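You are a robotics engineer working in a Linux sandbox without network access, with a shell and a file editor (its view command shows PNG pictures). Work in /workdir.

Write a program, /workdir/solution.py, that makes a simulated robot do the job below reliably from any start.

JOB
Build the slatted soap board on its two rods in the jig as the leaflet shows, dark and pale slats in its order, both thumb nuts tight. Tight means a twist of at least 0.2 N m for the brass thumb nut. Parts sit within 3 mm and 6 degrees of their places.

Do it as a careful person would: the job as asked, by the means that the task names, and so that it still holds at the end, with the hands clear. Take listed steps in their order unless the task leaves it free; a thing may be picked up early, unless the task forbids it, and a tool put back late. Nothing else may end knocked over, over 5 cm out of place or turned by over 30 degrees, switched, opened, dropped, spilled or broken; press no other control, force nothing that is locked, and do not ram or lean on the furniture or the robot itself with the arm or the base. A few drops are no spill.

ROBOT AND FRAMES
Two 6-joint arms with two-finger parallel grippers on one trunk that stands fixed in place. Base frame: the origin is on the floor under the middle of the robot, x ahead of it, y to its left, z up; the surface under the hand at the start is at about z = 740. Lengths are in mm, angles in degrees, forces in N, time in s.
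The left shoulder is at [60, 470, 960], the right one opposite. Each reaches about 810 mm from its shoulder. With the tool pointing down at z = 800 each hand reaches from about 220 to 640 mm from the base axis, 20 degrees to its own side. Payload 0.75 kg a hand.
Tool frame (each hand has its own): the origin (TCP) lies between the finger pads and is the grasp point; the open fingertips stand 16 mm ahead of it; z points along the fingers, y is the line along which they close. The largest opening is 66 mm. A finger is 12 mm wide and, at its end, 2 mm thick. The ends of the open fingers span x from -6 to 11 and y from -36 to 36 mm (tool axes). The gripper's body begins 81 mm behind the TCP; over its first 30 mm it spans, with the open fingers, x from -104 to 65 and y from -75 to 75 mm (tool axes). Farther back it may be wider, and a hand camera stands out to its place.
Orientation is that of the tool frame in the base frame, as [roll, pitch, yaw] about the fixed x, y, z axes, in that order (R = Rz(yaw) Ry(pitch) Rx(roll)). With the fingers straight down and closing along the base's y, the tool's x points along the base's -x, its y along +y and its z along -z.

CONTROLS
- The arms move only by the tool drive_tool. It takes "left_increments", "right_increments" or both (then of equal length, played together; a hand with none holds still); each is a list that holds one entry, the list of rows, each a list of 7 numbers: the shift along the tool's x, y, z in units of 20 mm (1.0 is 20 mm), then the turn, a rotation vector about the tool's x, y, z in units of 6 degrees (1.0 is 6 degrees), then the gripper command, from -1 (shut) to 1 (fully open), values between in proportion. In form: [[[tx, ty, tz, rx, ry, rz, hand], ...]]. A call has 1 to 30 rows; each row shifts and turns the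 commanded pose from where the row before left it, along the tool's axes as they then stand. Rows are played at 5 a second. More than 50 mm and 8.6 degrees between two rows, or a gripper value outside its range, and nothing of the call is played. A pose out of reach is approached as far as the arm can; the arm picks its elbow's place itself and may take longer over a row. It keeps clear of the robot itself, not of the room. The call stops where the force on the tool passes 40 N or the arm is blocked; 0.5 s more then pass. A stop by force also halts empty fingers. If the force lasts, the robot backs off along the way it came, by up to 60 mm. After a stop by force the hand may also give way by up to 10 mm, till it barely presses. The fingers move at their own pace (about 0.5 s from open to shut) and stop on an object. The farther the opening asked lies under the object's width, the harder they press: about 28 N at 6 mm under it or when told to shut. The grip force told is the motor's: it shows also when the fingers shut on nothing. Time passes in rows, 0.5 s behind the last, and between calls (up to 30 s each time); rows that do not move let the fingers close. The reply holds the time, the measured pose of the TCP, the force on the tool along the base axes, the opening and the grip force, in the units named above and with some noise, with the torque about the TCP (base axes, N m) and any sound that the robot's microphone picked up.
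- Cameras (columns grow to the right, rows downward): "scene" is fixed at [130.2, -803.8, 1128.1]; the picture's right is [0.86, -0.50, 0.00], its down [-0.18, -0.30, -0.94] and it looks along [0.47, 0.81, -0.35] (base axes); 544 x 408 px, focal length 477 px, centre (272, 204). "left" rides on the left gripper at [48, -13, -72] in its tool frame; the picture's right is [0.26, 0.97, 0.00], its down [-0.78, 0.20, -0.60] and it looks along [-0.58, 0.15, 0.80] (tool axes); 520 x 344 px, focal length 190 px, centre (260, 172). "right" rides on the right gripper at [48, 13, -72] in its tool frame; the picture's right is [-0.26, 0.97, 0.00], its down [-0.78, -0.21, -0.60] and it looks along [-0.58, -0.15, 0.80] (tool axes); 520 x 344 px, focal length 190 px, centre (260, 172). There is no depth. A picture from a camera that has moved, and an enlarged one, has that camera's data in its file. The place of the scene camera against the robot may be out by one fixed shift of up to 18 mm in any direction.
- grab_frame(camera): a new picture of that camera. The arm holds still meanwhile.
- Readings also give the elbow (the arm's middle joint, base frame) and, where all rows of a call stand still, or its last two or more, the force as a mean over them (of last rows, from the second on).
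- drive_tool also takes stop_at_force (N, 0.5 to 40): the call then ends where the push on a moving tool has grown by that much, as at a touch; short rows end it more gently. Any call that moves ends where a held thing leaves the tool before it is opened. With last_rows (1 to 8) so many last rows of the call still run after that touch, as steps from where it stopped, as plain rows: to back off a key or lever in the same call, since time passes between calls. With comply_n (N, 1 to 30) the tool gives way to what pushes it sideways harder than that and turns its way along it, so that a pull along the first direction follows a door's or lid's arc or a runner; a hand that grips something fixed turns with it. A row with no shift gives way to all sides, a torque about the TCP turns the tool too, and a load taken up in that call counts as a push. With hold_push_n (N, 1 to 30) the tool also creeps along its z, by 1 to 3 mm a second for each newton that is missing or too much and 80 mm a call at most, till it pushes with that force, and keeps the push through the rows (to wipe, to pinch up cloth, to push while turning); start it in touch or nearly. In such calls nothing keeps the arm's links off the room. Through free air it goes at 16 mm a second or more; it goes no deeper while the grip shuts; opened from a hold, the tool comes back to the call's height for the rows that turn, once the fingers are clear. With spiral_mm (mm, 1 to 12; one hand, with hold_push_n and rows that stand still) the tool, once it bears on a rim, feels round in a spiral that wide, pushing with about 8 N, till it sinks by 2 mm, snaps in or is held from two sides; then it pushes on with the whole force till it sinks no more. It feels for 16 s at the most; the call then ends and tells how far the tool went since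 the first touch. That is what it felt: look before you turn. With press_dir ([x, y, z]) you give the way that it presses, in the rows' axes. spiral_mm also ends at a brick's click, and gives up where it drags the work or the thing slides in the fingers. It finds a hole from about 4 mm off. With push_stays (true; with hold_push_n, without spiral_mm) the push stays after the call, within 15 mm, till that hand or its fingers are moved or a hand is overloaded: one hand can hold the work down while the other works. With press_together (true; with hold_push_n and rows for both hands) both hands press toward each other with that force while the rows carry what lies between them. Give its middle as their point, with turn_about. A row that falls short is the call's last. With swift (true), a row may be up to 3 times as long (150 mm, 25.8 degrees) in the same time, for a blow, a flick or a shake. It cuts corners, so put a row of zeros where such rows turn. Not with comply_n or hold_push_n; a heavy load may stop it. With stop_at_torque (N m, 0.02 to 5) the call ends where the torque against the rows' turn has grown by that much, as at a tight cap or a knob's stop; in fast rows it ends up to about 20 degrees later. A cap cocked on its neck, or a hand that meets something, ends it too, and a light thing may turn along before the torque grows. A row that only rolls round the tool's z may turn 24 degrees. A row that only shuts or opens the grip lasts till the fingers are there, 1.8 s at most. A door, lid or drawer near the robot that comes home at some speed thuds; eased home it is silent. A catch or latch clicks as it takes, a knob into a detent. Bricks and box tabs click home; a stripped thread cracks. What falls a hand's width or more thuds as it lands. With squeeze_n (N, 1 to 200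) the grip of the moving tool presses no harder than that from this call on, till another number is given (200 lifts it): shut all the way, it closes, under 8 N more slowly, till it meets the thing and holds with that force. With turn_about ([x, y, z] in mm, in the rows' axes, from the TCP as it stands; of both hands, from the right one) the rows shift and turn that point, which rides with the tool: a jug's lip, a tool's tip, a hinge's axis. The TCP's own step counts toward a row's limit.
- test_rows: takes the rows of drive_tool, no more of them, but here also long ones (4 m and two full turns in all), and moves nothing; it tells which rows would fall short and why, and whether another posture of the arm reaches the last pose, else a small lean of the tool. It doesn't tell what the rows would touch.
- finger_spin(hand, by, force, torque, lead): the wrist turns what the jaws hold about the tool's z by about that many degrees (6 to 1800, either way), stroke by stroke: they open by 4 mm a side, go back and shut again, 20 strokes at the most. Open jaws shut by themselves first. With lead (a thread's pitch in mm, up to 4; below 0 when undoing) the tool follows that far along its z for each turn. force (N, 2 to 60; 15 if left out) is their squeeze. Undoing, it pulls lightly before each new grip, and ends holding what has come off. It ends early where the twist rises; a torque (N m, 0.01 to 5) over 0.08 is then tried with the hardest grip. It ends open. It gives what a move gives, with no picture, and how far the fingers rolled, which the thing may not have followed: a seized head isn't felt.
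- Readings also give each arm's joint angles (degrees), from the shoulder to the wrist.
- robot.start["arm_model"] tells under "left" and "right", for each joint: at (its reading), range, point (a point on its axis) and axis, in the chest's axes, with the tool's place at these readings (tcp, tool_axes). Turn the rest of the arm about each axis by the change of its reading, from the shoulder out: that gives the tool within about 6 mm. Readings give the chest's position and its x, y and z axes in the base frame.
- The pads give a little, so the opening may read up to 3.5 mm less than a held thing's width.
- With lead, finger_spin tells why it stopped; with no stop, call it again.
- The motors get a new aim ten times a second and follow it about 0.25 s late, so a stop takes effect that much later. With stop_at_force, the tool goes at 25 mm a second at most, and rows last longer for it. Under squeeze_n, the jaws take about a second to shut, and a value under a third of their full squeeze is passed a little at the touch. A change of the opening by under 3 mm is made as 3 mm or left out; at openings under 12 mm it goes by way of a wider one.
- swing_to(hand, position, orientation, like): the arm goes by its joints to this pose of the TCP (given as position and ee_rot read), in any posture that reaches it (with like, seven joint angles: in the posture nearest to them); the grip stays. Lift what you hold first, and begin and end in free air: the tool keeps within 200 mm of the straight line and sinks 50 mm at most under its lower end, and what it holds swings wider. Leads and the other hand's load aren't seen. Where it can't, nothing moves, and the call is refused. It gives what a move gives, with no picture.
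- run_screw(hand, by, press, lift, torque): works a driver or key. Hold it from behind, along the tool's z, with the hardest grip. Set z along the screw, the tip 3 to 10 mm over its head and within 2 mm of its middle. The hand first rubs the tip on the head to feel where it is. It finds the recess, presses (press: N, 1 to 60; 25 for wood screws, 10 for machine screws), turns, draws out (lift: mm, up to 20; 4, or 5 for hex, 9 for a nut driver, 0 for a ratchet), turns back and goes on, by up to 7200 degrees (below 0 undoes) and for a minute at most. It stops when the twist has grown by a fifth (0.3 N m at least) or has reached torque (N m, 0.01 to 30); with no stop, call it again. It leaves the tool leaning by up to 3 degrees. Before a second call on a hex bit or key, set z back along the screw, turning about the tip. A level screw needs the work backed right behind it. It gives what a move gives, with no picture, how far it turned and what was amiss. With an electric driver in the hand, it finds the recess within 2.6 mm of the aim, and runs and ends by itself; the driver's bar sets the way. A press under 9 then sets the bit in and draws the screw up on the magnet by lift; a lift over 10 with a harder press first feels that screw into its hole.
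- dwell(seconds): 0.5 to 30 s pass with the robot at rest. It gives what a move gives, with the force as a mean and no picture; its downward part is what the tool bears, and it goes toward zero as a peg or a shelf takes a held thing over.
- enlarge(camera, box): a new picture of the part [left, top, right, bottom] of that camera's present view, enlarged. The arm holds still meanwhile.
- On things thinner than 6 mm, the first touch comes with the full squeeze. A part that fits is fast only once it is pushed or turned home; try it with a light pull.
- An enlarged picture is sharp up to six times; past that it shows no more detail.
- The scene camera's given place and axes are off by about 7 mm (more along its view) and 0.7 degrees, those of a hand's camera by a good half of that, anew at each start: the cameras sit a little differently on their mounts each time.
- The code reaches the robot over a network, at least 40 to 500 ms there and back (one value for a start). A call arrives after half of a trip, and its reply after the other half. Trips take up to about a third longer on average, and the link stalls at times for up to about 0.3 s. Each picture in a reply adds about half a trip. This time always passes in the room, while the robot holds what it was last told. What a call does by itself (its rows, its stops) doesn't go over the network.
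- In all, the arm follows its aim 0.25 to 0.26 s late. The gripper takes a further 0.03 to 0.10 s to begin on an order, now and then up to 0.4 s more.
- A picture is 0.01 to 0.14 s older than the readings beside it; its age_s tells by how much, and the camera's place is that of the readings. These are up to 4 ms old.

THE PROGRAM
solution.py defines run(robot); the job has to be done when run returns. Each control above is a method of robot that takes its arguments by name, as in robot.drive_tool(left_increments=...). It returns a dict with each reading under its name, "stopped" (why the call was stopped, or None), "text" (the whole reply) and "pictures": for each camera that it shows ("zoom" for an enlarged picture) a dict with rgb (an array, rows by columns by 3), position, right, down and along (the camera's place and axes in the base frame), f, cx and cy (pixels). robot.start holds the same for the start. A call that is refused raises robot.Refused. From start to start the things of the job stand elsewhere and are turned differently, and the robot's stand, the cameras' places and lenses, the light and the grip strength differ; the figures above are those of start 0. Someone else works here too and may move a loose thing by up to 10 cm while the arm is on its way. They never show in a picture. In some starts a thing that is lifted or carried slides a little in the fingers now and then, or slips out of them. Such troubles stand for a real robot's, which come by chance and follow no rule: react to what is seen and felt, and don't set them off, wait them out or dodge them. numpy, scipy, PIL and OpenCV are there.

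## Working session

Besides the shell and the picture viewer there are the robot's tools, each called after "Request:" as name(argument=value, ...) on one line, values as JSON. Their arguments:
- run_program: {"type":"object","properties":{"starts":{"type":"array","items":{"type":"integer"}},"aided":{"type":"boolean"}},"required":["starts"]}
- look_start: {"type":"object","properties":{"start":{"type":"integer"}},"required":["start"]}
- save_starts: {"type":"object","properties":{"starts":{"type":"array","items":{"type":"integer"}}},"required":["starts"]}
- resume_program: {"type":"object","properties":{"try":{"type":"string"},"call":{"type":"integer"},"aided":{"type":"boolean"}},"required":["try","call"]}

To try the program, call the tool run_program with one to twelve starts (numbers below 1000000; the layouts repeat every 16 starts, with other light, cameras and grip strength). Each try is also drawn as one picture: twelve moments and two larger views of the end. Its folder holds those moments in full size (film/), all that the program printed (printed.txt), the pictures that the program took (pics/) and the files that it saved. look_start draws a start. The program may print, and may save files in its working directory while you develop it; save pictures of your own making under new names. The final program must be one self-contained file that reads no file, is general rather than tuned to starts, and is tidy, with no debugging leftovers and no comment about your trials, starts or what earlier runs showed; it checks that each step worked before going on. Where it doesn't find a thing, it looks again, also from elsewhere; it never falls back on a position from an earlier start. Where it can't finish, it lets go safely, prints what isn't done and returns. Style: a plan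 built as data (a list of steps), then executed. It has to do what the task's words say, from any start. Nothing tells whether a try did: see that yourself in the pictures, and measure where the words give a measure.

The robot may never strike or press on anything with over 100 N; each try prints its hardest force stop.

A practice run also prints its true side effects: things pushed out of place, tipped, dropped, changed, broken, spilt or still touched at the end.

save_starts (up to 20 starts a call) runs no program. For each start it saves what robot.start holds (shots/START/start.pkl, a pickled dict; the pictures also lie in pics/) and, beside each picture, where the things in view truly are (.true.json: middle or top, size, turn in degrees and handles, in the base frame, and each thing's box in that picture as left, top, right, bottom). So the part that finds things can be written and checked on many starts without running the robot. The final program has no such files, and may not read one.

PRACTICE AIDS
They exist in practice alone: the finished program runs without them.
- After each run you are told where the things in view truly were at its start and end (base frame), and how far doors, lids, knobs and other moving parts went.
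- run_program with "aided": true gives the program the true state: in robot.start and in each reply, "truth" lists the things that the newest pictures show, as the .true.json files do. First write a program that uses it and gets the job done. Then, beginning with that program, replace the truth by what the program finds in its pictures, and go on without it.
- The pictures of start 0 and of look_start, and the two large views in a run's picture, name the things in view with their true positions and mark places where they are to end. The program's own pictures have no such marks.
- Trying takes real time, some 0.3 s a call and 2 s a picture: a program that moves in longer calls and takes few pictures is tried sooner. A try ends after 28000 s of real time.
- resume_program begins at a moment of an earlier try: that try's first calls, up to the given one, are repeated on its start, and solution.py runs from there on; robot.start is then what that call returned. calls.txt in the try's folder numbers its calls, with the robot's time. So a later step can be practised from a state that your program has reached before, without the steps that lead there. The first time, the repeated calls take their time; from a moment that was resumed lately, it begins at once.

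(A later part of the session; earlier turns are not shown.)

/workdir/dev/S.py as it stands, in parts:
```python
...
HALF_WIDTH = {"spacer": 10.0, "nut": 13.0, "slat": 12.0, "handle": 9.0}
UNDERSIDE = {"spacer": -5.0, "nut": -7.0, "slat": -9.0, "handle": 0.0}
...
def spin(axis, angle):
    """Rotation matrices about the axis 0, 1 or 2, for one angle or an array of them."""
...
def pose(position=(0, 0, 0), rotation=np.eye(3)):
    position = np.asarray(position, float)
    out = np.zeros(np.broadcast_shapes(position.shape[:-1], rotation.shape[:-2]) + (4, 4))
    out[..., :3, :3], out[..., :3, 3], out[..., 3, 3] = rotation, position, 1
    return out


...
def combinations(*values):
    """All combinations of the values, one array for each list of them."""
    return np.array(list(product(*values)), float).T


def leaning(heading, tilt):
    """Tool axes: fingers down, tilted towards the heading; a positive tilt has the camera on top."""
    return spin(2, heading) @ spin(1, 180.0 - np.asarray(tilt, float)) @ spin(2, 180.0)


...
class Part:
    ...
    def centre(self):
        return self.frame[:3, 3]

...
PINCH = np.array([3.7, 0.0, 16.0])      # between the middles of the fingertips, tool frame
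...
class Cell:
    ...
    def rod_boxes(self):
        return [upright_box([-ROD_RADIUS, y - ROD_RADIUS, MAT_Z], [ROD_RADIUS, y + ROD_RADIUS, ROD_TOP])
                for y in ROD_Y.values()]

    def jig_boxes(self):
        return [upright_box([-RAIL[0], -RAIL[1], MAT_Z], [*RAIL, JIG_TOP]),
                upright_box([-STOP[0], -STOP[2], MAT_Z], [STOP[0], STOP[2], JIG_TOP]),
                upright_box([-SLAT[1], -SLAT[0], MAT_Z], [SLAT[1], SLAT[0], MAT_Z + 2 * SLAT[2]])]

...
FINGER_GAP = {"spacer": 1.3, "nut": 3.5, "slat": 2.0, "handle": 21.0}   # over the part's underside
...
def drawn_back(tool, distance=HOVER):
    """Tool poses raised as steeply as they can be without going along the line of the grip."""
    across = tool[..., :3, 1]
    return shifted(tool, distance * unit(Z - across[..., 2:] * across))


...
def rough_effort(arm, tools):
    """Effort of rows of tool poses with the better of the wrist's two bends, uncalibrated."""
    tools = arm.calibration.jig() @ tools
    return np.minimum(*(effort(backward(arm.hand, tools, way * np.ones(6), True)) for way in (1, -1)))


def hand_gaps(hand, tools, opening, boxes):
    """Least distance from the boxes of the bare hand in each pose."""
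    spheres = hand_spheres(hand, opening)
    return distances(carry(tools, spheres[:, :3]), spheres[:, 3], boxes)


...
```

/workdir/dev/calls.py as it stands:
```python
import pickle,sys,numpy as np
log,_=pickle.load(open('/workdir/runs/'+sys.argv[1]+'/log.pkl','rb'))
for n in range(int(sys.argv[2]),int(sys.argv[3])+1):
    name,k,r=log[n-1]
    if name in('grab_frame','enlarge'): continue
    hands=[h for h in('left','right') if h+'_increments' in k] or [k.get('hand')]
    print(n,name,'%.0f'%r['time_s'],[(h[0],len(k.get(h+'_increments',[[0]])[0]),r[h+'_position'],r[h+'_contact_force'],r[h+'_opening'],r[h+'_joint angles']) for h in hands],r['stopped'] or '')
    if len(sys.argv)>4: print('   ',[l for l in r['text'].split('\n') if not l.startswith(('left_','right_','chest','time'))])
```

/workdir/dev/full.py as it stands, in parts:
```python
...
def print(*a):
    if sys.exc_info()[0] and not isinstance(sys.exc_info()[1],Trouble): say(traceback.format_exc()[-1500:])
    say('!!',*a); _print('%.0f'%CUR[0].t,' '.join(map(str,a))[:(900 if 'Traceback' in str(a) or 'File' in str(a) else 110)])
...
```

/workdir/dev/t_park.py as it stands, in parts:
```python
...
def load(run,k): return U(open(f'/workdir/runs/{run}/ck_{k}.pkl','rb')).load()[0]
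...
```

Request:
run_program(starts=[1015,1019,0,6])

```text
start 1015: the program ran to its end; ended at 191 s after 94 calls; force stops 0; side effects: none; picture: runs/026_start1015/film.png
truly, at the start (base frame, mm): slat spacer middle [645.0, -176.0, 753.0], turned 173.0 degrees; slat spacer middle [617.0, -385.0, 753.0], turned 56.0 degrees; pale ash slat middle [498.0, 193.0, 757.0], turned 0.0 degrees; slat spacer middle [663.0, -454.0, 750.0], turned 29.0 degrees; slat spacer middle [432.0, -247.0, 753.0], turned 89.0 degrees; dark teak slat middle [498.0, 85.0, 757.0], turned 0.0 degrees; slat spacer middle [665.0, -253.0, 749.0], turned -2.0 degrees; slat spacer middle [574.0, -404.0, 753.0], turned -94.0 degrees; dark teak slat middle [500.0, 314.0, 757.0], turned 167.0 degrees; slat spacer middle [618.0, -102.0, 753.0], turned 117.0 degrees; slat spacer middle [525.0, -347.0, 753.0], turned -34.0 degrees; pale ash slat middle [498.0, 247.0, 757.0], turned 0.0 degrees; slat spacer middle [326.0, -187.0, 749.0], turned 102.0 degrees; slat spacer middle [434.0, -323.0, 753.0], turned -118.0 degrees; dark teak slat middle [498.0, 139.0, 757.0], turned 0.0 degrees; steel hanging handle middle [439.0, -96.0, 763.0], turned -120.0 degrees
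truly, at the end (base frame, mm): slat spacer middle [645.0, -176.0, 753.0], turned 173.0 degrees; slat spacer middle [617.0, -385.0, 753.0], turned 56.0 degrees; slat spacer middle [663.0, -454.0, 750.0], turned 29.0 degrees; slat spacer middle [432.0, -247.0, 753.0], turned 89.0 degrees; dark teak slat middle [498.0, 85.0, 757.0], turned 0.0 degrees; slat spacer middle [665.0, -253.0, 749.0], turned -2.0 degrees; slat spacer middle [574.0, -404.0, 753.0], turned -94.0 degrees; dark teak slat middle [500.0, 314.0, 757.0], turned 167.0 degrees; slat spacer middle [392.0, 4.0, 753.0], turned 118.0 degrees; slat spacer middle [525.0, -347.0, 753.0], turned -34.0 degrees; slat spacer middle [326.0, -187.0, 749.0], turned 102.0 degrees; slat spacer middle [434.0, -323.0, 753.0], turned -118.0 degrees; dark teak slat middle [498.0, 139.0, 757.0], turned 0.0 degrees; steel hanging handle middle [439.0, -96.0, 763.0], turned -120.0 degrees; brass thumb nut middle [398.0, -49.0, 755.0], turned -82.0 degrees; brass thumb nut middle [668.0, -403.0, 749.0], turned 16.0 degrees
68 move aside what the stack would shut in: the nut has not followed the fingers
190 extra: the nut has not followed the fingers
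190 Not done: extra

start 1019: the program ran to its end; ended at 205 s after 110 calls; force stops 0; side effects: none; picture: runs/026_start1019/film.png
truly, at the start (base frame, mm): slat spacer middle [433.0, 21.0, 753.0], turned -102.0 degrees; slat spacer middle [589.0, -323.0, 753.0], turned -56.0 degrees; pale ash slat middle [448.0, 293.0, 757.0], turned 0.0 degrees; slat spacer middle [520.0, -357.0, 753.0], turned -91.0 degrees; slat spacer middle [520.0, -71.0, 753.0], turned -41.0 degrees; dark teak slat middle [448.0, 185.0, 757.0], turned 0.0 degrees; slat spacer middle [355.0, -294.0, 753.0], turned 84.0 degrees; slat spacer middle [291.0, -220.0, 753.0], turned -86.0 degrees; dark teak slat middle [417.0, 428.0, 756.0], turned 10.0 degrees; slat spacer middle [431.0, -113.0, 753.0], turned -27.0 degrees; slat spacer middle [276.0, -27.0, 749.0], turned -87.0 degrees; pale ash slat middle [448.0, 347.0, 757.0], turned 0.0 degrees; slat spacer middle [303.0, -265.0, 753.0], turned 8.0 degrees; slat spacer middle [465.0, -168.0, 753.0], turned -176.0 degrees; dark teak slat middle [448.0, 239.0, 757.0], turned 0.0 degrees; steel hanging handle middle [347.0, 12.0, 763.0], turned 103.0 degrees
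truly, at the end (base frame, mm): slat spacer middle [589.0, -323.0, 753.0], turned -56.0 degrees; pale ash slat middle [448.0, 293.0, 757.0], turned 0.0 degrees; slat spacer middle [520.0, -357.0, 753.0], turned -91.0 degrees; slat spacer middle [397.0, 48.0, 753.0], turned 142.0 degrees; dark teak slat middle [448.0, 185.0, 757.0], turned 0.0 degrees; slat spacer middle [355.0, -294.0, 753.0], turned 84.0 degrees; slat spacer middle [291.0, -220.0, 753.0], turned -86.0 degrees; dark teak slat middle [417.0, 428.0, 756.0], turned 10.0 degrees; slat spacer middle [431.0, -113.0, 753.0], turned -27.0 degrees; slat spacer middle [276.0, -27.0, 749.0], turned -87.0 degrees; pale ash slat middle [448.0, 347.0, 757.0], turned 0.0 degrees; slat spacer middle [303.0, -265.0, 753.0], turned 8.0 degrees; slat spacer middle [465.0, -168.0, 753.0], turned -176.0 degrees; dark teak slat middle [448.0, 239.0, 757.0], turned 0.0 degrees; steel hanging handle middle [347.0, 12.0, 763.0], turned 103.0 degrees; brass thumb nut middle [364.0, -234.0, 755.0], turned -83.0 degrees
65 move aside what the stack would shut in: the spacer has not followed the fingers
122 move aside what the stack would shut in: the spacer has not followed the fingers
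205 extra: the nut has not followed the fingers
205 Not done: extra

start 0: the program ran to its end; ended at 189 s after 98 calls; force stops 0; side effects: none; picture: runs/026_start0/film.png
truly, at the start (base frame, mm): slat spacer middle [566.0, -183.0, 753.0], turned -103.0 degrees; slat spacer middle [631.0, -432.0, 753.0], turned -103.0 degrees; pale ash slat middle [498.0, 193.0, 757.0], turned 0.0 degrees; slat spacer middle [414.0, -408.0, 753.0], turned 113.0 degrees; slat spacer middle [647.0, -240.0, 753.0], turned -4.0 degrees; dark teak slat middle [498.0, 85.0, 757.0], turned 0.0 degrees; slat spacer middle [329.0, -202.0, 749.0], turned 120.0 degrees; slat spacer middle [651.0, -345.0, 753.0], turned 11.0 degrees; dark teak slat middle [571.0, 348.0, 749.0], turned 1.0 degrees; slat spacer middle [501.0, -290.0, 753.0], turned -94.0 degrees; slat spacer middle [540.0, -399.0, 753.0], turned -97.0 degrees; pale ash slat middle [498.0, 247.0, 757.0], turned 0.0 degrees; slat spacer middle [577.0, -373.0, 753.0], turned 122.0 degrees; slat spacer middle [628.0, -128.0, 753.0], turned -8.0 degrees; dark teak slat middle [498.0, 139.0, 757.0], turned 0.0 degrees; steel hanging handle middle [421.0, -127.0, 763.0], turned 114.0 degrees
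truly, at the end (base frame, mm): slat spacer middle [419.0, 6.0, 753.0], turned 180.0 degrees; slat spacer middle [631.0, -432.0, 753.0], turned -103.0 degrees; pale ash slat middle [498.0, 193.0, 757.0], turned 0.0 degrees; slat spacer middle [414.0, -408.0, 753.0], turned 113.0 degrees; dark teak slat middle [498.0, 85.0, 757.0], turned 0.0 degrees; slat spacer middle [329.0, -202.0, 749.0], turned 120.0 degrees; slat spacer middle [651.0, -345.0, 753.0], turned 11.0 degrees; dark teak slat middle [571.0, 348.0, 749.0], turned 1.0 degrees; slat spacer middle [501.0, -290.0, 753.0], turned -94.0 degrees; slat spacer middle [540.0, -399.0, 753.0], turned -97.0 degrees; pale ash slat middle [498.0, 247.0, 757.0], turned 0.0 degrees; slat spacer middle [577.0, -373.0, 753.0], turned 122.0 degrees; slat spacer middle [368.0, 5.0, 753.0], turned -53.0 degrees; dark teak slat middle [498.0, 139.0, 757.0], turned 0.0 degrees; steel hanging handle middle [421.0, -127.0, 763.0], turned 114.0 degrees; brass thumb nut middle [499.0, -398.0, 755.0], turned 85.0 degrees
69 move aside what the stack would shut in: the spacer has not followed the fingers
188 extra: the nut has not followed the fingers
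188 Not done: extra

start 6: the program ran to its end; ended at 143 s after 71 calls; force stops 0; side effects: none; picture: runs/026_start6/film.png
truly, at the start (base frame, mm): slat spacer middle [504.0, -247.0, 753.0], turned -162.0 degrees; slat spacer middle [706.0, -269.0, 753.0], turned -6.0 degrees; pale ash slat middle [548.0, 243.0, 757.0], turned 0.0 degrees; slat spacer middle [649.0, -404.0, 753.0], turned 151.0 degrees; dark teak slat middle [548.0, 135.0, 757.0], turned 0.0 degrees; slat spacer middle [716.0, -401.0, 749.0], turned 47.0 degrees; slat spacer middle [651.0, -321.0, 753.0], turned -120.0 degrees; dark teak slat middle [548.0, 351.0, 757.0], turned 0.0 degrees; slat spacer middle [542.0, -317.0, 753.0], turned 115.0 degrees; pale ash slat middle [548.0, 297.0, 757.0], turned 0.0 degrees; slat spacer middle [613.0, -336.0, 753.0], turned -17.0 degrees; slat spacer middle [657.0, -234.0, 753.0], turned -58.0 degrees; dark teak slat middle [548.0, 189.0, 757.0], turned 0.0 degrees; steel hanging handle middle [458.0, -50.0, 763.0], turned -90.0 degrees; brass thumb nut middle [390.0, -217.0, 755.0], turned -131.0 degrees; brass thumb nut middle [396.0, -319.0, 755.0], turned 104.0 degrees
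truly, at the end (base frame, mm): slat spacer middle [504.0, -247.0, 753.0], turned -162.0 degrees; slat spacer middle [706.0, -269.0, 753.0], turned -6.0 degrees; pale ash slat middle [548.0, 243.0, 757.0], turned 0.0 degrees; slat spacer middle [649.0, -404.0, 753.0], turned 151.0 degrees; slat spacer middle [682.0, -77.0, 753.0], turned 38.0 degrees; dark teak slat middle [548.0, 135.0, 757.0], turned 0.0 degrees; slat spacer middle [716.0, -401.0, 749.0], turned 47.0 degrees; slat spacer middle [651.0, -321.0, 753.0], turned -120.0 degrees; dark teak slat middle [548.0, 351.0, 757.0], turned 0.0 degrees; slat spacer middle [542.0, -317.0, 753.0], turned 116.0 degrees; pale ash slat middle [548.0, 297.0, 757.0], turned 0.0 degrees; slat spacer middle [613.0, -336.0, 753.0], turned -17.0 degrees; slat spacer middle [657.0, -234.0, 753.0], turned -58.0 degrees; dark teak slat middle [548.0, 189.0, 757.0], turned 0.0 degrees; steel hanging handle middle [458.0, -50.0, 763.0], turned -90.0 degrees; brass thumb nut middle [390.0, -217.0, 755.0], turned -131.0 degrees
96 move aside what the stack would shut in: the spacer is not where it was
142 extra: the nut has not followed the fingers
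142 Not done: extra
```

```bash
cd /workdir/dev; for r in 1015 1019 0 6; do echo == $r; grep -v swing ../runs/026_start$r/log.txt | cut -c1-420; done; ls -l --time-style=full-iso ../runs/026_start1015 | head -20
```

```text
== 1015
CK 0 call 0
0 #0 STEP 0 find the parts
39 #21 survey [5, 1, 2, 11] [('slp', -30, 347, 758), ('sld', -28, 414, 758), ('slp', -30, 293, 758), ('sld', -30, 239, 757), ('sld', -30, 185, 757), ('ha', -89, 3, 748), ('nu', 139, -303, 750), ('nu', 43, 54, 754), ('sp', -94, -223, 753), ('sp', -3, -248, 753), ('sp', 89, -285, 754), ('sp', 117, -77, 753), ('sp', 46, -304, 754), ('sp', 136, -355, 750), ('sp', 90, -3, 754), ('sp', -96, -147, 753), ('sp', 137, -153, 75
CK 1 call 21
39 #21 STEP 1 move aside what the stack would shut in
39 #21 drag nut right [ 43.  54. 754.] to [ 65.  42. 754.] z [ 0.19  0.46 -0.87]
58 #26   close fit nut 0.99 [ 43.2  55.  754.9] lean 0
60 #27   settle 1 [-0.4  0.4  1.1]
68 #33   close fit nut 0.06 [ 59.5  38.1 754.9] lean 0
68 #33 !! move aside what the stack would shut in: the nut has not followed the fingers
100 #50 survey [5, 1, 2, 10] [('sld', -28, 414, 758), ('slp', -30, 347, 758), ('slp', -30, 293, 758), ('sld', -30, 239, 757), ('sld', -30, 185, 757), ('ha', -89, 4, 748), ('nu', 137, -303, 755), ('nu', 43, 56, 754), ('sp', -3, -248, 754), ('sp', -94, -224, 753), ('sp', -96, -147, 753), ('sp', 46, -305, 753), ('sp', 90, -2, 753), ('sp', 117, -76, 753), ('sp', 89, -286, 753), ('sp', 137, -153, 749), ('sp', -202, -87, 7
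100 #50 take spacer right [ 90.  -2. 753.] tilt 38 cost 0.2
106 #53   close fit spacer 0.88 [ 90.3  -2.6 753.3] lean 0
110 #55   settle 2 [-0.1  1.   0.8]
111 #56   held 18.7 [-0.1 -0.6  0.2]
111 #56   shift to [-135.  105.  755.]
116 #59   grip spacer 0.97 [ 0.5  0.1 -1. ] [ 0.5 -4.1  0. ] holes [[-138.0, 10.7, -135.5]]
122 #64   close fit spacer 0.88 [-135.9  104.5  753.8] lean 0
122 #64 take nut right [ 43.  56. 754.] tilt -42 cost 11.1
138 #69   close fit nut 0.99 [ 43.9  57.2 754.3] lean 0
140 #70   settle 1 [-0.   0.3  0.8]
141 #71   held 24.6 [1.1 1.1 0.2]
141 #71   shift to [-135.   55.  757.]
153 #76   grip nut 0.92 [ 5.3 -0.5  0.9] [ 0.1  4.5 -0. ] holes [[-139.3, -36.8, -131.4]]
160 #81   close fit nut 0.94 [-130.2   51.5  754.9] lean 0
CK 2 call 81
160 #81 STEP 2 extra
160 #81 drag nut left [-130.   51.  755.] to [-152.   64.  755.] z [ 0.48 -0.28 -0.83]
179 #87   close fit nut 0.98 [-130.4   51.9  754.4] lean 0
182 #88   settle 1 [0.5 0.6 1.8]
190 #94   close fit nut 0.08 [-150.3   65.8  755. ] lean 0
190 #94 !! extra: the nut has not followed the fingers
190 #94 !! Not done: extra
== 1019
CK 0 call 0
0 #0 STEP 0 find the parts
35 #21 survey [5, 1, 2, 11] [('slp', -30, 347, 757), ('sld', -61, 427, 757), ('sld', -30, 239, 757), ('slp', -30, 293, 757), ('sld', -30, 185, 757), ('ha', -131, 12, 748), ('nu', 36, -313, 755), ('nu', -114, -234, 754), ('sp', 42, -72, 754), ('sp', -13, -168, 753), ('sp', -123, -294, 753), ('sp', -187, -220, 753), ('sp', 111, -323, 754), ('sp', -175, -266, 753), ('sp', -47, -113, 753), ('sp', 42, -357, 753), ('sp', -
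CK 1 call 21
35 #21 STEP 1 move aside what the stack would shut in
35 #21 drag spacer right [ 42. -72. 754.] to [  64. -111.  754.] z [-0.19  0.67 -0.72]
55 #27   close fit spacer 0.85 [ 41.8 -71.4 753.2] lean 1
57 #28   settle 1 [-0.2 -0.8 -1.6]
65 #34   close fit spacer 0.00 [  64.5 -110.4  753. ] lean 0
65 #34 !! move aside what the stack would shut in: the spacer has not followed the fingers
92 #51 survey [5, 1, 2, 10] [('sld', -61, 428, 756), ('slp', -30, 347, 757), ('slp', -30, 293, 757), ('sld', -30, 239, 757), ('sld', -30, 185, 757), ('ha', -131, 11, 748), ('nu', 36, -312, 755), ('nu', -114, -234, 754), ('sp', -13, -168, 753), ('sp', -45, 21, 754), ('sp', -123, -295, 753), ('sp', -47, -113, 753), ('sp', 43, -358, 753), ('sp', 112, -324, 753), ('sp', -187, -221, 753), ('sp', 40, -72, 754), ('sp', -175
92 #51 drag spacer right [ 40. -72. 754.] to [  63. -111.  754.] z [-0.21  0.56 -0.8 ]
112 #57   close fit spacer 0.86 [ 40.1 -72.  753.3] lean 0
114 #58   settle 1 [ 0.2 -0.6 -0. ]
122 #64   close fit spacer 0.10 [  57.9 -104.9  753.1] lean 0
122 #64 !! move aside what the stack would shut in: the spacer has not followed the fingers
148 #81 survey [5, 1, 2, 11] [('slp', -30, 293, 757), ('sld', -30, 239, 758), ('sld', -61, 428, 756), ('slp', -30, 347, 757), ('sld', -30, 185, 757), ('ha', -131, 12, 748), ('nu', 36, -312, 755), ('nu', -114, -234, 754), ('sp', -123, -294, 753), ('sp', -47, -114, 753), ('sp', -45, 21, 753), ('sp', 42, -357, 754), ('sp', -13, -168, 753), ('sp', -187, -220, 753), ('sp', -175, -265, 753), ('sp', 111, -323, 753), ('sp', 
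148 #81 take spacer right [ 53. -94. 758.] tilt -74 cost 10.3
165 #87   close fit spacer 0.56 [ 52.8 -94.1 757.7] lean 90
169 #89   settle 2 [ 0.6 -0.1  1.9]
170 #90   held 18.3 [ 0.2  0.3 -0.6]
170 #90   shift to [-85.  55. 759.]
179 #94   grip spacer 0.62 [0.1 0.3 0.1] [-0.4  1.2  0. ] holes [[-83.4, -41.6, -128.7]]
185 #99   close fit spacer 0.85 [-81.5  49.7 753. ] lean 0
CK 2 call 99
185 #99 STEP 2 extra
185 #99 drag nut right [-114. -234.  754.] to [-114. -209.  754.] z [ 0.1  -0.55 -0.83]
194 #102   close fit nut 1.00 [-114.2 -234.1  754.7] lean 0
197 #104   settle 2 [-0.7 -0.5 -1.3]
205 #110   close fit nut 0.04 [-115.3 -209.3  755. ] lean 0
205 #110 !! extra: the nut has not followed the fingers
205 #110 !! Not done: extra
== 0
CK 0 call 0
0 #0 STEP 0 find the parts
38 #21 survey [5, 1, 2, 10] [('slp', -30, 347, 757), ('slp', -30, 293, 757), ('sld', -30, 239, 757), ('sld', 43, 448, 749), ('sld', -30, 185, 757), ('ha', -107, -28, 749), ('nu', -187, -308, 755), ('nu', -30, -298, 755), ('sp', 123, -245, 753), ('sp', 119, -140, 753), ('sp', -27, -190, 753), ('sp', 103, -332, 754), ('sp', -114, -308, 753), ('sp', 49, -273, 753), ('sp', 12, -300, 753), ('sp', 100, -29, 754), ('sp', -1
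CK 1 call 21
38 #21 STEP 1 move aside what the stack would shut in
38 #21 drag spacer right [ 38. -83. 754.] to [  60. -122.  754.] z [-0.19  0.67 -0.72]
58 #27   close fit spacer 0.82 [ 37.9 -83.4 753.2] lean 1
61 #28   settle 1 [-0.5 -0.4  0.3]
69 #34   close fit spacer 0.00 [  67.3 -124.8  752.9] lean 0
69 #34 !! move aside what the stack would shut in: the spacer has not followed the fingers
97 #51 survey [5, 1, 2, 11] [('slp', -30, 347, 757), ('sld', 43, 448, 749), ('slp', -30, 293, 758), ('sld', -30, 239, 757), ('sld', -30, 185, 757), ('ha', -107, -27, 748), ('nu', -187, -308, 755), ('nu', -30, -298, 754), ('sp', 119, -140, 753), ('sp', -27, -190, 753), ('sp', 100, -28, 754), ('sp', -114, -308, 753), ('sp', 103, -332, 753), ('sp', 123, -245, 753), ('sp', 40, -83, 754), ('sp', 49, -273, 753), ('sp', 12,
97 #51 take spacer right [100. -28. 754.] tilt 38 cost 0.1
109 #56   close fit spacer 0.89 [100.  -28.1 752.8] lean 2
114 #59   settle 3 [-0.   0.5  0.5]
116 #60   held 18.9 [-0.1  0.3 -0.9]
116 #60   shift to [-160.  105.  755.]
126 #65   grip spacer 0.92 [-0.5  0.1  0.8] [-0.7  0.2 -0. ] holes [[-160.3, 11.9, -133.5]]
132 #70   close fit spacer 0.89 [-159.8  106.6  754.1] lean 0
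132 #70 take spacer right [ 40. -83. 754.] tilt -2 cost 8.2
147 #75   close fit spacer 0.79 [ 40.8 -83.5 753.4] lean 1
153 #78   settle 3 [-0.9 -1.6 -1.6]
155 #79   held 17.6 [ 0.5 -0.  -0.4]
155 #79   shift to [-110.  105.  757.]
163 #83   grip spacer 0.86 [0.3 0.1 1.2] [-0.4 -0.2 -0. ] holes [[-109.7, 10.1, -133.7]]
169 #88   close fit spacer 0.86 [-109.2  106.5  753.6] lean 0
CK 2 call 88
169 #88 STEP 2 extra
169 #88 drag nut right [ -30. -298.  754.] to [ -55. -298.  754.] z [ 0.28  0.48 -0.83]
178 #91   close fit nut 0.98 [ -30.2 -298.1  755.9] lean 1
180 #92   settle 1 [-0.9  0.1 -0.7]
188 #98   close fit nut 0.09 [ -48.6 -302.7  755. ] lean 0
188 #98 !! extra: the nut has not followed the fingers
188 #98 !! Not done: extra
== 6
CK 0 call 0
0 #0 STEP 0 find the parts
37 #21 survey [5, 1, 2, 11] [('sld', -30, 401, 758), ('slp', -30, 293, 757), ('slp', -30, 347, 758), ('sld', -30, 239, 757), ('sld', -30, 185, 757), ('ha', -120, 0, 749), ('nu', -182, -269, 754), ('nu', -188, -167, 755), ('sp', 128, -219, 753), ('sp', -74, -198, 753), ('sp', 35, -286, 753), ('sp', -36, -267, 753), ('sp', 138, -351, 749), ('sp', 71, -354, 753), ('sp', 79, -184, 753), ('sp', 52, -78, 753), ('sp', 73, -
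CK 1 call 21
37 #21 STEP 1 move aside what the stack would shut in
37 #21 take spacer right [ 52. -78. 753.] tilt -46 cost 11.3
59 #27   close fit spacer 0.80 [ 52.6 -76.5 752.9] lean 1
63 #28   settle 1 [ 0.8 -0.4  2.1]
64 #29   held 17.9 [ 0.6  1.9 -0.3]
64 #29   shift to [-160.   30.  757.]
76 #34   grip spacer 0.86 [ 0.9 -0.   0. ] [-0.  -0.6 -0. ] holes [[-161.7, -66.0, -135.1]]
82 #39   close fit spacer 0.67 [-158.8   30.4  752.6] lean 1
82 #39 take spacer right [ 101. -103.  753.] tilt 42 cost 1.2
96 #44   close fit spacer 0.00 [ 101.1 -103.4  753. ] lean 0
96 #44 !! move aside what the stack would shut in: the spacer is not where it was
123 #61 survey [5, 1, 2, 9] [('sld', -30, 402, 758), ('slp', -30, 347, 758), ('slp', -30, 293, 757), ('sld', -30, 239, 757), ('sld', -30, 185, 757), ('ha', -120, 1, 749), ('nu', -182, -269, 754), ('nu', -188, -168, 755), ('sp', 71, -354, 753), ('sp', -74, -198, 753), ('sp', 129, -219, 752), ('sp', -161, 29, 753), ('sp', 105, -26, 752), ('sp', 74, -271, 751), ('sp', 80, -184, 751), ('sp', -36, -267, 753), ('sp', 36, -
CK 2 call 61
123 #61 STEP 2 extra
123 #61 drag nut right [-182. -269.  754.] to [-160. -256.  754.] z [ 0.28 -0.48 -0.83]
132 #64   close fit nut 0.96 [-182.7 -269.4  755.4] lean 0
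135 #65   settle 1 [ 0.6 -0.1  0.3]
142 #71   close fit nut 0.03 [-161.4 -255.4  755. ] lean 0
142 #71 !! extra: the nut has not followed the fingers
142 #71 !! Not done: extra
total 3688
-rw-r--r-- 1 agent agent   49422 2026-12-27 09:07:00.167436629 +0000 band.pkl
-rw-r--r-- 1 agent agent    1959 1970-01-01 00:00:00.000000000 +0000 calls.txt
-rw-r--r-- 1 agent agent   24053 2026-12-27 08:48:09.549549569 +0000 ck_0.pkl
-rw-r--r-- 1 agent agent   30203 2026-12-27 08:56:50.723541781 +0000 ck_1.pkl
-rw-r--r-- 1 agent agent   30200 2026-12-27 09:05:56.393597724 +0000 ck_2.pkl
drwxr-xr-x 2 agent agent    4096 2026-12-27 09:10:51.164900301 +0000 film
-rw-r--r-- 1 agent agent 1557070 1970-01-01 00:00:00.000000000 +0000 film.png
-rw-r--r-- 1 agent agent   32138 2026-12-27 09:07:00.168612020 +0000 fits.pkl
-rw-r--r-- 1 agent agent  148362 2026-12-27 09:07:00.166103828 +0000 log.pkl
-rw-r--r-- 1 agent agent    3044 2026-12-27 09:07:00.168751020 +0000 log.txt
drwxr-xr-x 2 agent agent    4096 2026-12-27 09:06:59.801968147 +0000 pics
-rw-r--r-- 1 agent agent     149 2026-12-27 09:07:00.160890558 +0000 printed.txt
-rw-r--r-- 1 agent agent  122284 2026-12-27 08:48:08.453785785 +0000 solution.py
-rw-r--r-- 1 agent agent 1743789 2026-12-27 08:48:09.549796109 +0000 start.pkl
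```

```bash
cd /workdir/dev; python3 calls.py 026_start1015 27 31; python3 calls.py 026_start1015 88 92;  python3 calls.py 026_start1019 28 32; python3 calls.py 026_start1019 58 62; python3 calls.py 026_start0 28 32; python3 calls.py 026_start0 92 96;  python3 calls.py 026_start6 65 69; cat v.py; ls ../runs/026_start1019/pics | grep png | tr '\n' ' '
```

```text
27 drive_tool 60 [('r', 6, [571.9, -43.0, 788.0], [-10.5, -8.5, -0.2], 37.8, [35.7, 61.8, 0.0, 45.0, 18.9, 48.7, -11.6])] 
28 drive_tool 62 [('r', 1, [572.5, -42.8, 788.3], [6.0, 4.5, -2.6], 0.0, [35.7, 61.8, 0.0, 45.0, 18.8, 48.6, -11.5])] 
29 drive_tool 64 [('r', 7, [574.1, -41.6, 781.6], [-6.9, -4.3, 2.4], 0.0, [35.5, 62.4, 0.0, 45.6, 20.1, 46.6, -12.9])] 
30 drive_tool 66 [('r', 8, [594.0, -57.9, 774.6], [-8.2, -6.6, 0.3], 0.0, [33.2, 66.7, 0.0, 37.9, 19.4, 51.6, -13.6])] 
31 drive_tool 68 [('r', 6, [596.5, -63.2, 811.9], [4.9, 3.6, -2.0], 37.8, [32.7, 63.4, 0.0, 37.1, 18.6, 56.0, -12.4])] 
88 drive_tool 182 [('l', 6, [382.9, -45.3, 783.9], [2.0, -5.4, -1.0], 37.8, [64.3, 48.2, 0.0, 75.9, 141.1, -32.5, 60.4])] 
89 drive_tool 183 [('l', 1, [383.5, -45.3, 784.4], [-0.2, 2.2, -2.0], 0.0, [64.3, 48.2, 0.0, 75.9, 140.6, -32.5, 60.9])] 
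90 drive_tool 185 [('l', 7, [385.8, -49.1, 777.7], [-0.6, 2.0, 4.2], 0.0, [64.3, 49.5, 0.0, 75.0, 139.6, -31.6, 61.9])] 
91 drive_tool 188 [('l', 9, [360.9, -32.1, 768.9], [-2.9, 7.9, -0.1], 0.0, [65.9, 46.6, 0.0, 82.8, 134.7, -29.5, 68.8])] 
92 drive_tool 190 [('l', 7, [361.9, -34.9, 814.3], [2.9, -3.9, -2.2], 37.8, [65.9, 41.5, 0.0, 82.5, 140.0, -33.0, 62.4])] 
28 drive_tool 57 [('r', 6, [523.5, -80.7, 780.5], [8.0, 4.0, -3.4], 32.1, [26.5, 62.1, 0.0, 53.4, 51.1, 65.8, 101.6])] 
29 drive_tool 59 [('r', 1, [523.4, -80.7, 780.7], [0.3, -0.8, -1.6], 0.0, [26.5, 62.0, 0.0, 53.4, 51.1, 65.9, 101.6])] 
30 drive_tool 60 [('r', 6, [523.7, -80.6, 772.5], [-12.0, -5.6, 1.6], 0.0, [26.5, 63.0, 0.0, 53.1, 51.3, 65.4, 100.6])] 
31 drive_tool 63 [('r', 11, [544.8, -120.1, 767.5], [13.8, 4.9, -4.3], 0.0, [22.0, 64.6, 0.0, 50.7, 50.0, 69.2, 98.8])] 
32 drive_tool 65 [('r', 7, [553.4, -118.5, 810.5], [13.2, 5.3, -3.2], 32.1, [21.8, 62.1, 0.0, 47.0, 48.4, 73.4, 103.2])] 
58 drive_tool 114 [('r', 6, [522.2, -79.4, 782.9], [7.6, 4.1, -1.6], 32.1, [28.4, 63.5, 0.0, 46.4, 41.1, 70.4, 110.5])] 
59 drive_tool 116 [('r', 1, [523.2, -79.5, 782.6], [11.5, 6.4, -1.7], 0.0, [28.4, 63.5, 0.0, 46.3, 40.9, 70.1, 110.5])] 
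60 drive_tool 117 [('r', 6, [521.3, -78.5, 772.5], [-7.4, -3.1, 1.3], 0.0, [28.4, 64.8, 0.0, 45.9, 41.7, 69.9, 109.9])] 
61 drive_tool 120 [('r', 11, [546.5, -118.9, 768.2], [7.8, 2.8, -2.6], 0.0, [23.9, 66.7, 0.0, 42.7, 40.3, 73.6, 107.5])] 
62 drive_tool 122 [('r', 7, [553.3, -118.2, 808.6], [-6.7, -3.1, -1.3], 32.1, [23.7, 65.2, 0.0, 37.6, 39.3, 79.1, 111.7])] 
28 drive_tool 61 [('r', 6, [566.1, -190.5, 775.0], [-5.2, -2.6, 0.3], 32.0, [15.2, 61.9, 0.0, 53.4, 46.0, 72.5, 89.0])] 
29 drive_tool 62 [('r', 1, [566.0, -191.1, 774.9], [-11.4, -2.5, -0.3], 0.0, [15.2, 61.9, 0.0, 53.3, 45.8, 72.6, 89.0])] 
30 drive_tool 64 [('r', 6, [570.1, -189.3, 765.8], [-16.4, -3.8, 3.4], 0.0, [15.1, 63.6, 0.0, 52.0, 46.6, 71.8, 88.0])] 
31 drive_tool 67 [('r', 11, [590.0, -230.4, 759.5], [15.4, 3.3, -3.6], 0.0, [10.8, 67.4, 0.0, 45.1, 44.4, 76.9, 88.3])] 
32 drive_tool 69 [('r', 7, [598.9, -229.5, 804.0], [12.0, 2.9, -0.9], 32.0, [10.8, 65.2, 0.0, 40.5, 43.3, 81.8, 92.8])] 
92 drive_tool 180 [('r', 6, [490.2, -404.0, 781.5], [-0.7, 1.0, -0.9], 37.8, [-4.4, 29.7, 0.0, 114.0, 58.0, 35.8, 62.3])] 
93 drive_tool 181 [('r', 1, [489.9, -404.2, 781.4], [-0.5, -0.4, -1.3], 0.0, [-4.4, 29.7, 0.0, 114.0, 57.8, 35.8, 62.4])] 
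94 drive_tool 183 [('r', 6, [494.2, -403.4, 774.9], [1.2, -1.1, 7.3], 0.0, [-4.6, 31.2, 0.0, 113.6, 61.2, 35.3, 58.6])] 
95 drive_tool 186 [('r', 9, [465.4, -405.2, 768.2], [1.6, -0.8, -4.3], 0.0, [-4.9, 29.3, 0.0, 119.8, 64.8, 33.4, 53.6])] 
96 drive_tool 188 [('r', 7, [466.2, -404.6, 811.7], [2.6, -0.1, -2.1], 38.1, [-4.8, 22.3, 0.0, 119.6, 55.8, 37.1, 64.5])] 
65 drive_tool 135 [('r', 6, [381.6, -322.8, 783.3], [2.0, 2.0, -0.4], 37.6, [41.9, 28.6, 0.0, 115.9, 139.5, -54.0, 135.7])] 
66 drive_tool 136 [('r', 1, [381.7, -322.8, 783.4], [-0.2, -1.4, -1.2], 0.0, [41.9, 28.6, 0.0, 115.9, 139.5, -54.1, 136.0])] 
67 drive_tool 138 [('r', 6, [381.7, -322.6, 776.5], [-3.3, 1.5, 15.3], 0.0, [42.2, 30.0, 0.0, 115.7, 138.5, -53.7, 137.6])] 
68 drive_tool 140 [('r', 8, [401.9, -310.1, 768.6], [-1.6, -0.4, -2.4], 0.0, [41.2, 33.6, 0.0, 109.9, 140.0, -54.6, 134.3])] 
69 drive_tool 142 [('r', 7, [402.0, -309.7, 810.8], [3.8, 3.6, -4.1], 38.0, [41.1, 27.3, 0.0, 110.0, 142.7, -59.2, 129.2])] 
"""v.py run n1 n2 ... : montage of the pictures taken by these calls"""
from pics import *
import sys
P={p.n:p for p in pictures('../runs/'+sys.argv[1])}
ns=[int(a) for a in sys.argv[2:]]
u.montage([show(P[n]) for n in ns if n in P],3 if len(ns)>4 else 2,'m.png')
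000_left.png 000_right.png 000_scene.png 009_left.png 012_left.png 014_left.png 019_right.png 022_right.png 024_right.png 027_right.png 034_right.png 035_zoom.png 042_right.png 044_zoom.png 050_left.png 053_left.png 055_left.png 057_right.png 060_right.png 062_right.png 065_right.png 073_right.png 074_zoom.png 081_right.png 082_zoom.png 088_left.png 091_left.png 093_left.png 095_right.png 097_right.png 100_right.png 102_right.png 109_right.png 110_zoom.png 117_right.png 118_zoom.png 122_right.png 123_zoom.png 126_right.png 127_zoom.png 135_right.png 136_zoom.png 
```

```bash
cd /workdir/dev; cat > t_ln.py <<'E'
from t_park import *
np.set_printoptions(precision=1,suppress=True,linewidth=170)
g=vars(m); globals().update({k:g[k] for k in 'pose spin leaning PINCH UNDERSIDE FINGER_GAP HALF_WIDTH combinations X Y Z drawn_back hand_gaps rough_effort Part grasps copy distances'.split()})
for run,at in (('025_start1019',(42,-71)),('025_start1015',(43,54)),('026_start0',(38,-83)),('026_start6',(52,-78))):
    c=load(run,1); part=min(c.loose,key=lambda p:np.hypot(*(p.centre[:2]-at))); kind=part.kind; r=HALF_WIDTH[kind]
    later=copy(c); later.loose=[p for p in c.loose if p is not part]; print(run,kind,at)
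    for lean in (0,5,10,15,20):
        heading,tilt,sg,out=combinations(range(0,360,5),range(-58,59,4),(-1,1),(0,2))
        up=np.radians(tilt); op=2*r+8
        h=UNDERSIDE[kind]+FINGER_GAP[kind]+4.75*abs(np.sin(up))+(2.5 if lean==0 else (op/2+2.8)*np.sin(np.radians(lean)))
        T=pose(part.centre,spin(2,heading))@pose(np.column_stack([4.4*np.sin(up)+out*np.sign(tilt),0*up,h]),spin(0,lean*sg)@leaning(0,tilt))@pose(-PINCH)
        for a in c.arms.values():
            e=rough_effort(a,np.stack([drawn_back(T),T,drawn_back(T,90)],1)); k=np.flatnonzero(np.isfinite(e))
            if not len(k): continue
            gj=hand_gaps(a.hand,T[k],op,c.jig_boxes()); gr=np.min([hand_gaps(a.hand,t,op,c.rod_boxes()) for t in (T[k],drawn_back(T[k]),drawn_back(T[k],90))],0)
            ok=(gj>-.5)&(gr>-1)
            if ok.any():
                o=np.flatnonzero(ok); o=o[np.argsort(-np.minimum(gr[o],3*gj[o]+6)+e[k][o])][:4]
                print('  lean',lean,a.hand,ok.sum(),[(int(heading[k[i]]),int(tilt[k[i]]),int(sg[k[i]]),'e%.1f j%.1f r%.1f'%(e[k[i]],gj[i],gr[i])) for i in o])
E
python3 t_ln.py
```

```text
025_start1019 spacer (42, -71)
  lean 0 right 2 [(175, -10, -1, 'e1.0 j5.8 r-1.0'), (175, -10, 1, 'e1.0 j5.8 r-1.0')]
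  lean 5 right 8 [(195, -10, 1, 'e3.1 j1.0 r3.5'), (200, -10, 1, 'e1.6 j0.2 r1.7'), (195, -10, 1, 'e2.2 j0.2 r2.0'), (170, -6, -1, 'e0.6 j3.4 r-0.1')]
  lean 10 left 7 [(335, 42, -1, 'e1.1 j0.0 r6.2'), (155, -46, 1, 'e1.2 j0.1 r6.0'), (155, -50, 1, 'e1.4 j-0.1 r6.0'), (150, -42, 1, 'e1.0 j-0.2 r9.1')]
  lean 10 right 21 [(220, -10, -1, 'e0.4 j-0.3 r4.3'), (165, 2, -1, 'e0.7 j0.8 r3.4'), (170, 2, -1, 'e1.0 j2.5 r3.2'), (170, 2, -1, 'e0.9 j0.8 r2.6')]
  lean 15 left 41 [(145, -42, 1, 'e1.2 j1.6 r14.3'), (150, -46, 1, 'e1.8 j2.0 r11.1'), (150, -42, 1, 'e1.2 j2.3 r10.5'), (330, 38, -1, 'e1.1 j1.3 r10.3')]
  lean 15 right 42 [(25, 2, 1, 'e1.7 j3.1 r8.2'), (215, -10, -1, 'e0.3 j1.6 r5.8'), (25, 2, 1, 'e1.6 j1.4 r6.7'), (220, -10, -1, 'e0.5 j1.2 r5.4')]
  lean 20 left 40 [(145, -42, 1, 'e1.3 j3.3 r15.3'), (145, -42, 1, 'e1.3 j2.8 r14.9'), (150, -42, 1, 'e1.4 j3.1 r14.2'), (145, -38, 1, 'e1.0 j2.8 r13.7')]
  lean 20 right 156 [(15, -2, 1, 'e1.2 j5.0 r10.5'), (20, 2, 1, 'e0.9 j5.8 r9.7'), (215, -6, -1, 'e1.1 j1.2 r9.7'), (10, -2, 1, 'e0.9 j6.3 r9.1')]
025_start1015 nut (43, 54)
  lean 0 right 14 [(205, -38, -1, 'e0.2 j-0.5 r7.5'), (205, -38, 1, 'e0.2 j-0.5 r7.5'), (200, -38, -1, 'e0.1 j-0.2 r2.7'), (200, -38, 1, 'e0.1 j-0.2 r2.7')]
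  lean 5 right 24 [(190, -50, -1, 'e0.2 j0.4 r5.7'), (190, -46, -1, 'e0.2 j0.9 r5.5'), (195, -42, -1, 'e0.4 j-0.1 r6.7'), (190, -46, -1, 'e0.2 j-0.3 r5.9')]
  lean 10 right 59 [(210, -38, -1, 'e0.8 j1.4 r13.5'), (20, 42, 1, 'e1.7 j1.5 r14.3'), (195, -46, -1, 'e1.3 j2.5 r10.0'), (200, -42, -1, 'e1.6 j1.4 r11.0')]
  lean 15 right 137 [(210, -38, -1, 'e0.8 j3.1 r17.3'), (215, -34, -1, 'e0.1 j2.5 r17.7'), (215, -30, -1, 'e0.1 j2.7 r13.4'), (30, 34, 1, 'e0.7 j2.6 r17.2')]
  lean 20 right 202 [(215, -26, -1, 'e0.4 j4.2 r17.9'), (205, -34, -1, 'e0.4 j5.8 r16.4'), (25, 30, 1, 'e0.5 j5.2 r16.2'), (205, -38, -1, 'e1.2 j6.8 r16.9')]
026_start0 spacer (38, -83)
  lean 0 right 40 [(175, 2, 1, 'e1.8 j1.6 r7.2'), (175, 2, -1, 'e1.8 j1.6 r7.2'), (180, 2, -1, 'e1.9 j3.3 r7.1'), (180, 2, 1, 'e1.9 j3.3 r7.1')]
  lean 5 right 29 [(185, -2, 1, 'e1.8 j2.1 r6.7'), (180, -2, 1, 'e2.6 j4.0 r6.6'), (170, 6, -1, 'e0.9 j0.1 r4.8'), (185, -2, 1, 'e1.3 j1.0 r5.2')]
  lean 10 right 17 [(190, -6, 1, 'e0.6 j0.1 r4.0'), (200, -6, -1, 'e0.1 j0.3 r3.1'), (185, -6, 1, 'e1.5 j1.2 r3.6'), (195, -2, 1, 'e3.4 j-0.5 r8.4')]
  lean 15 right 51 [(10, -6, 1, 'e1.1 j1.9 r7.2'), (5, -6, 1, 'e0.9 j2.9 r6.7'), (15, -6, 1, 'e1.5 j0.6 r7.3'), (0, -6, 1, 'e0.7 j1.5 r5.5')]
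  lean 20 right 81 [(5, -10, 1, 'e1.1 j3.2 r11.0'), (0, -10, 1, 'e0.7 j2.2 r10.2'), (5, -10, 1, 'e1.0 j1.3 r9.0'), (355, -14, 1, 'e1.0 j0.9 r9.3')]
026_start6 spacer (52, -78)
  lean 0 right 24 [(255, -46, 1, 'e0.7 j-0.2 r3.6'), (255, -46, -1, 'e0.7 j-0.2 r3.6'), (255, -42, 1, 'e0.7 j-0.0 r2.5'), (255, -42, -1, 'e0.7 j-0.0 r2.5')]
  lean 5 right 10 [(250, -50, -1, 'e0.6 j-0.3 r4.0'), (250, -42, -1, 'e0.8 j-0.4 r3.6'), (70, 38, 1, 'e0.9 j0.0 r3.7'), (250, -46, -1, 'e0.7 j0.1 r3.4')]
  lean 10 right 35 [(250, -50, -1, 'e1.0 j0.8 r8.4'), (250, -54, -1, 'e1.0 j0.3 r7.9'), (70, 50, 1, 'e1.0 j0.3 r8.7'), (250, -58, -1, 'e1.0 j0.2 r7.6')]
  lean 15 right 37 [(65, 46, 1, 'e1.0 j2.7 r7.2'), (245, -50, -1, 'e1.0 j4.1 r7.0'), (245, -50, -1, 'e0.9 j3.4 r6.8'), (65, 50, 1, 'e0.8 j1.9 r6.7')]
  lean 20 right 38 [(240, -50, -1, 'e0.8 j5.9 r5.8'), (60, 46, 1, 'e0.9 j6.0 r5.3'), (60, 46, 1, 'e0.9 j5.2 r5.1'), (240, -50, -1, 'e0.8 j6.6 r5.0')]
```

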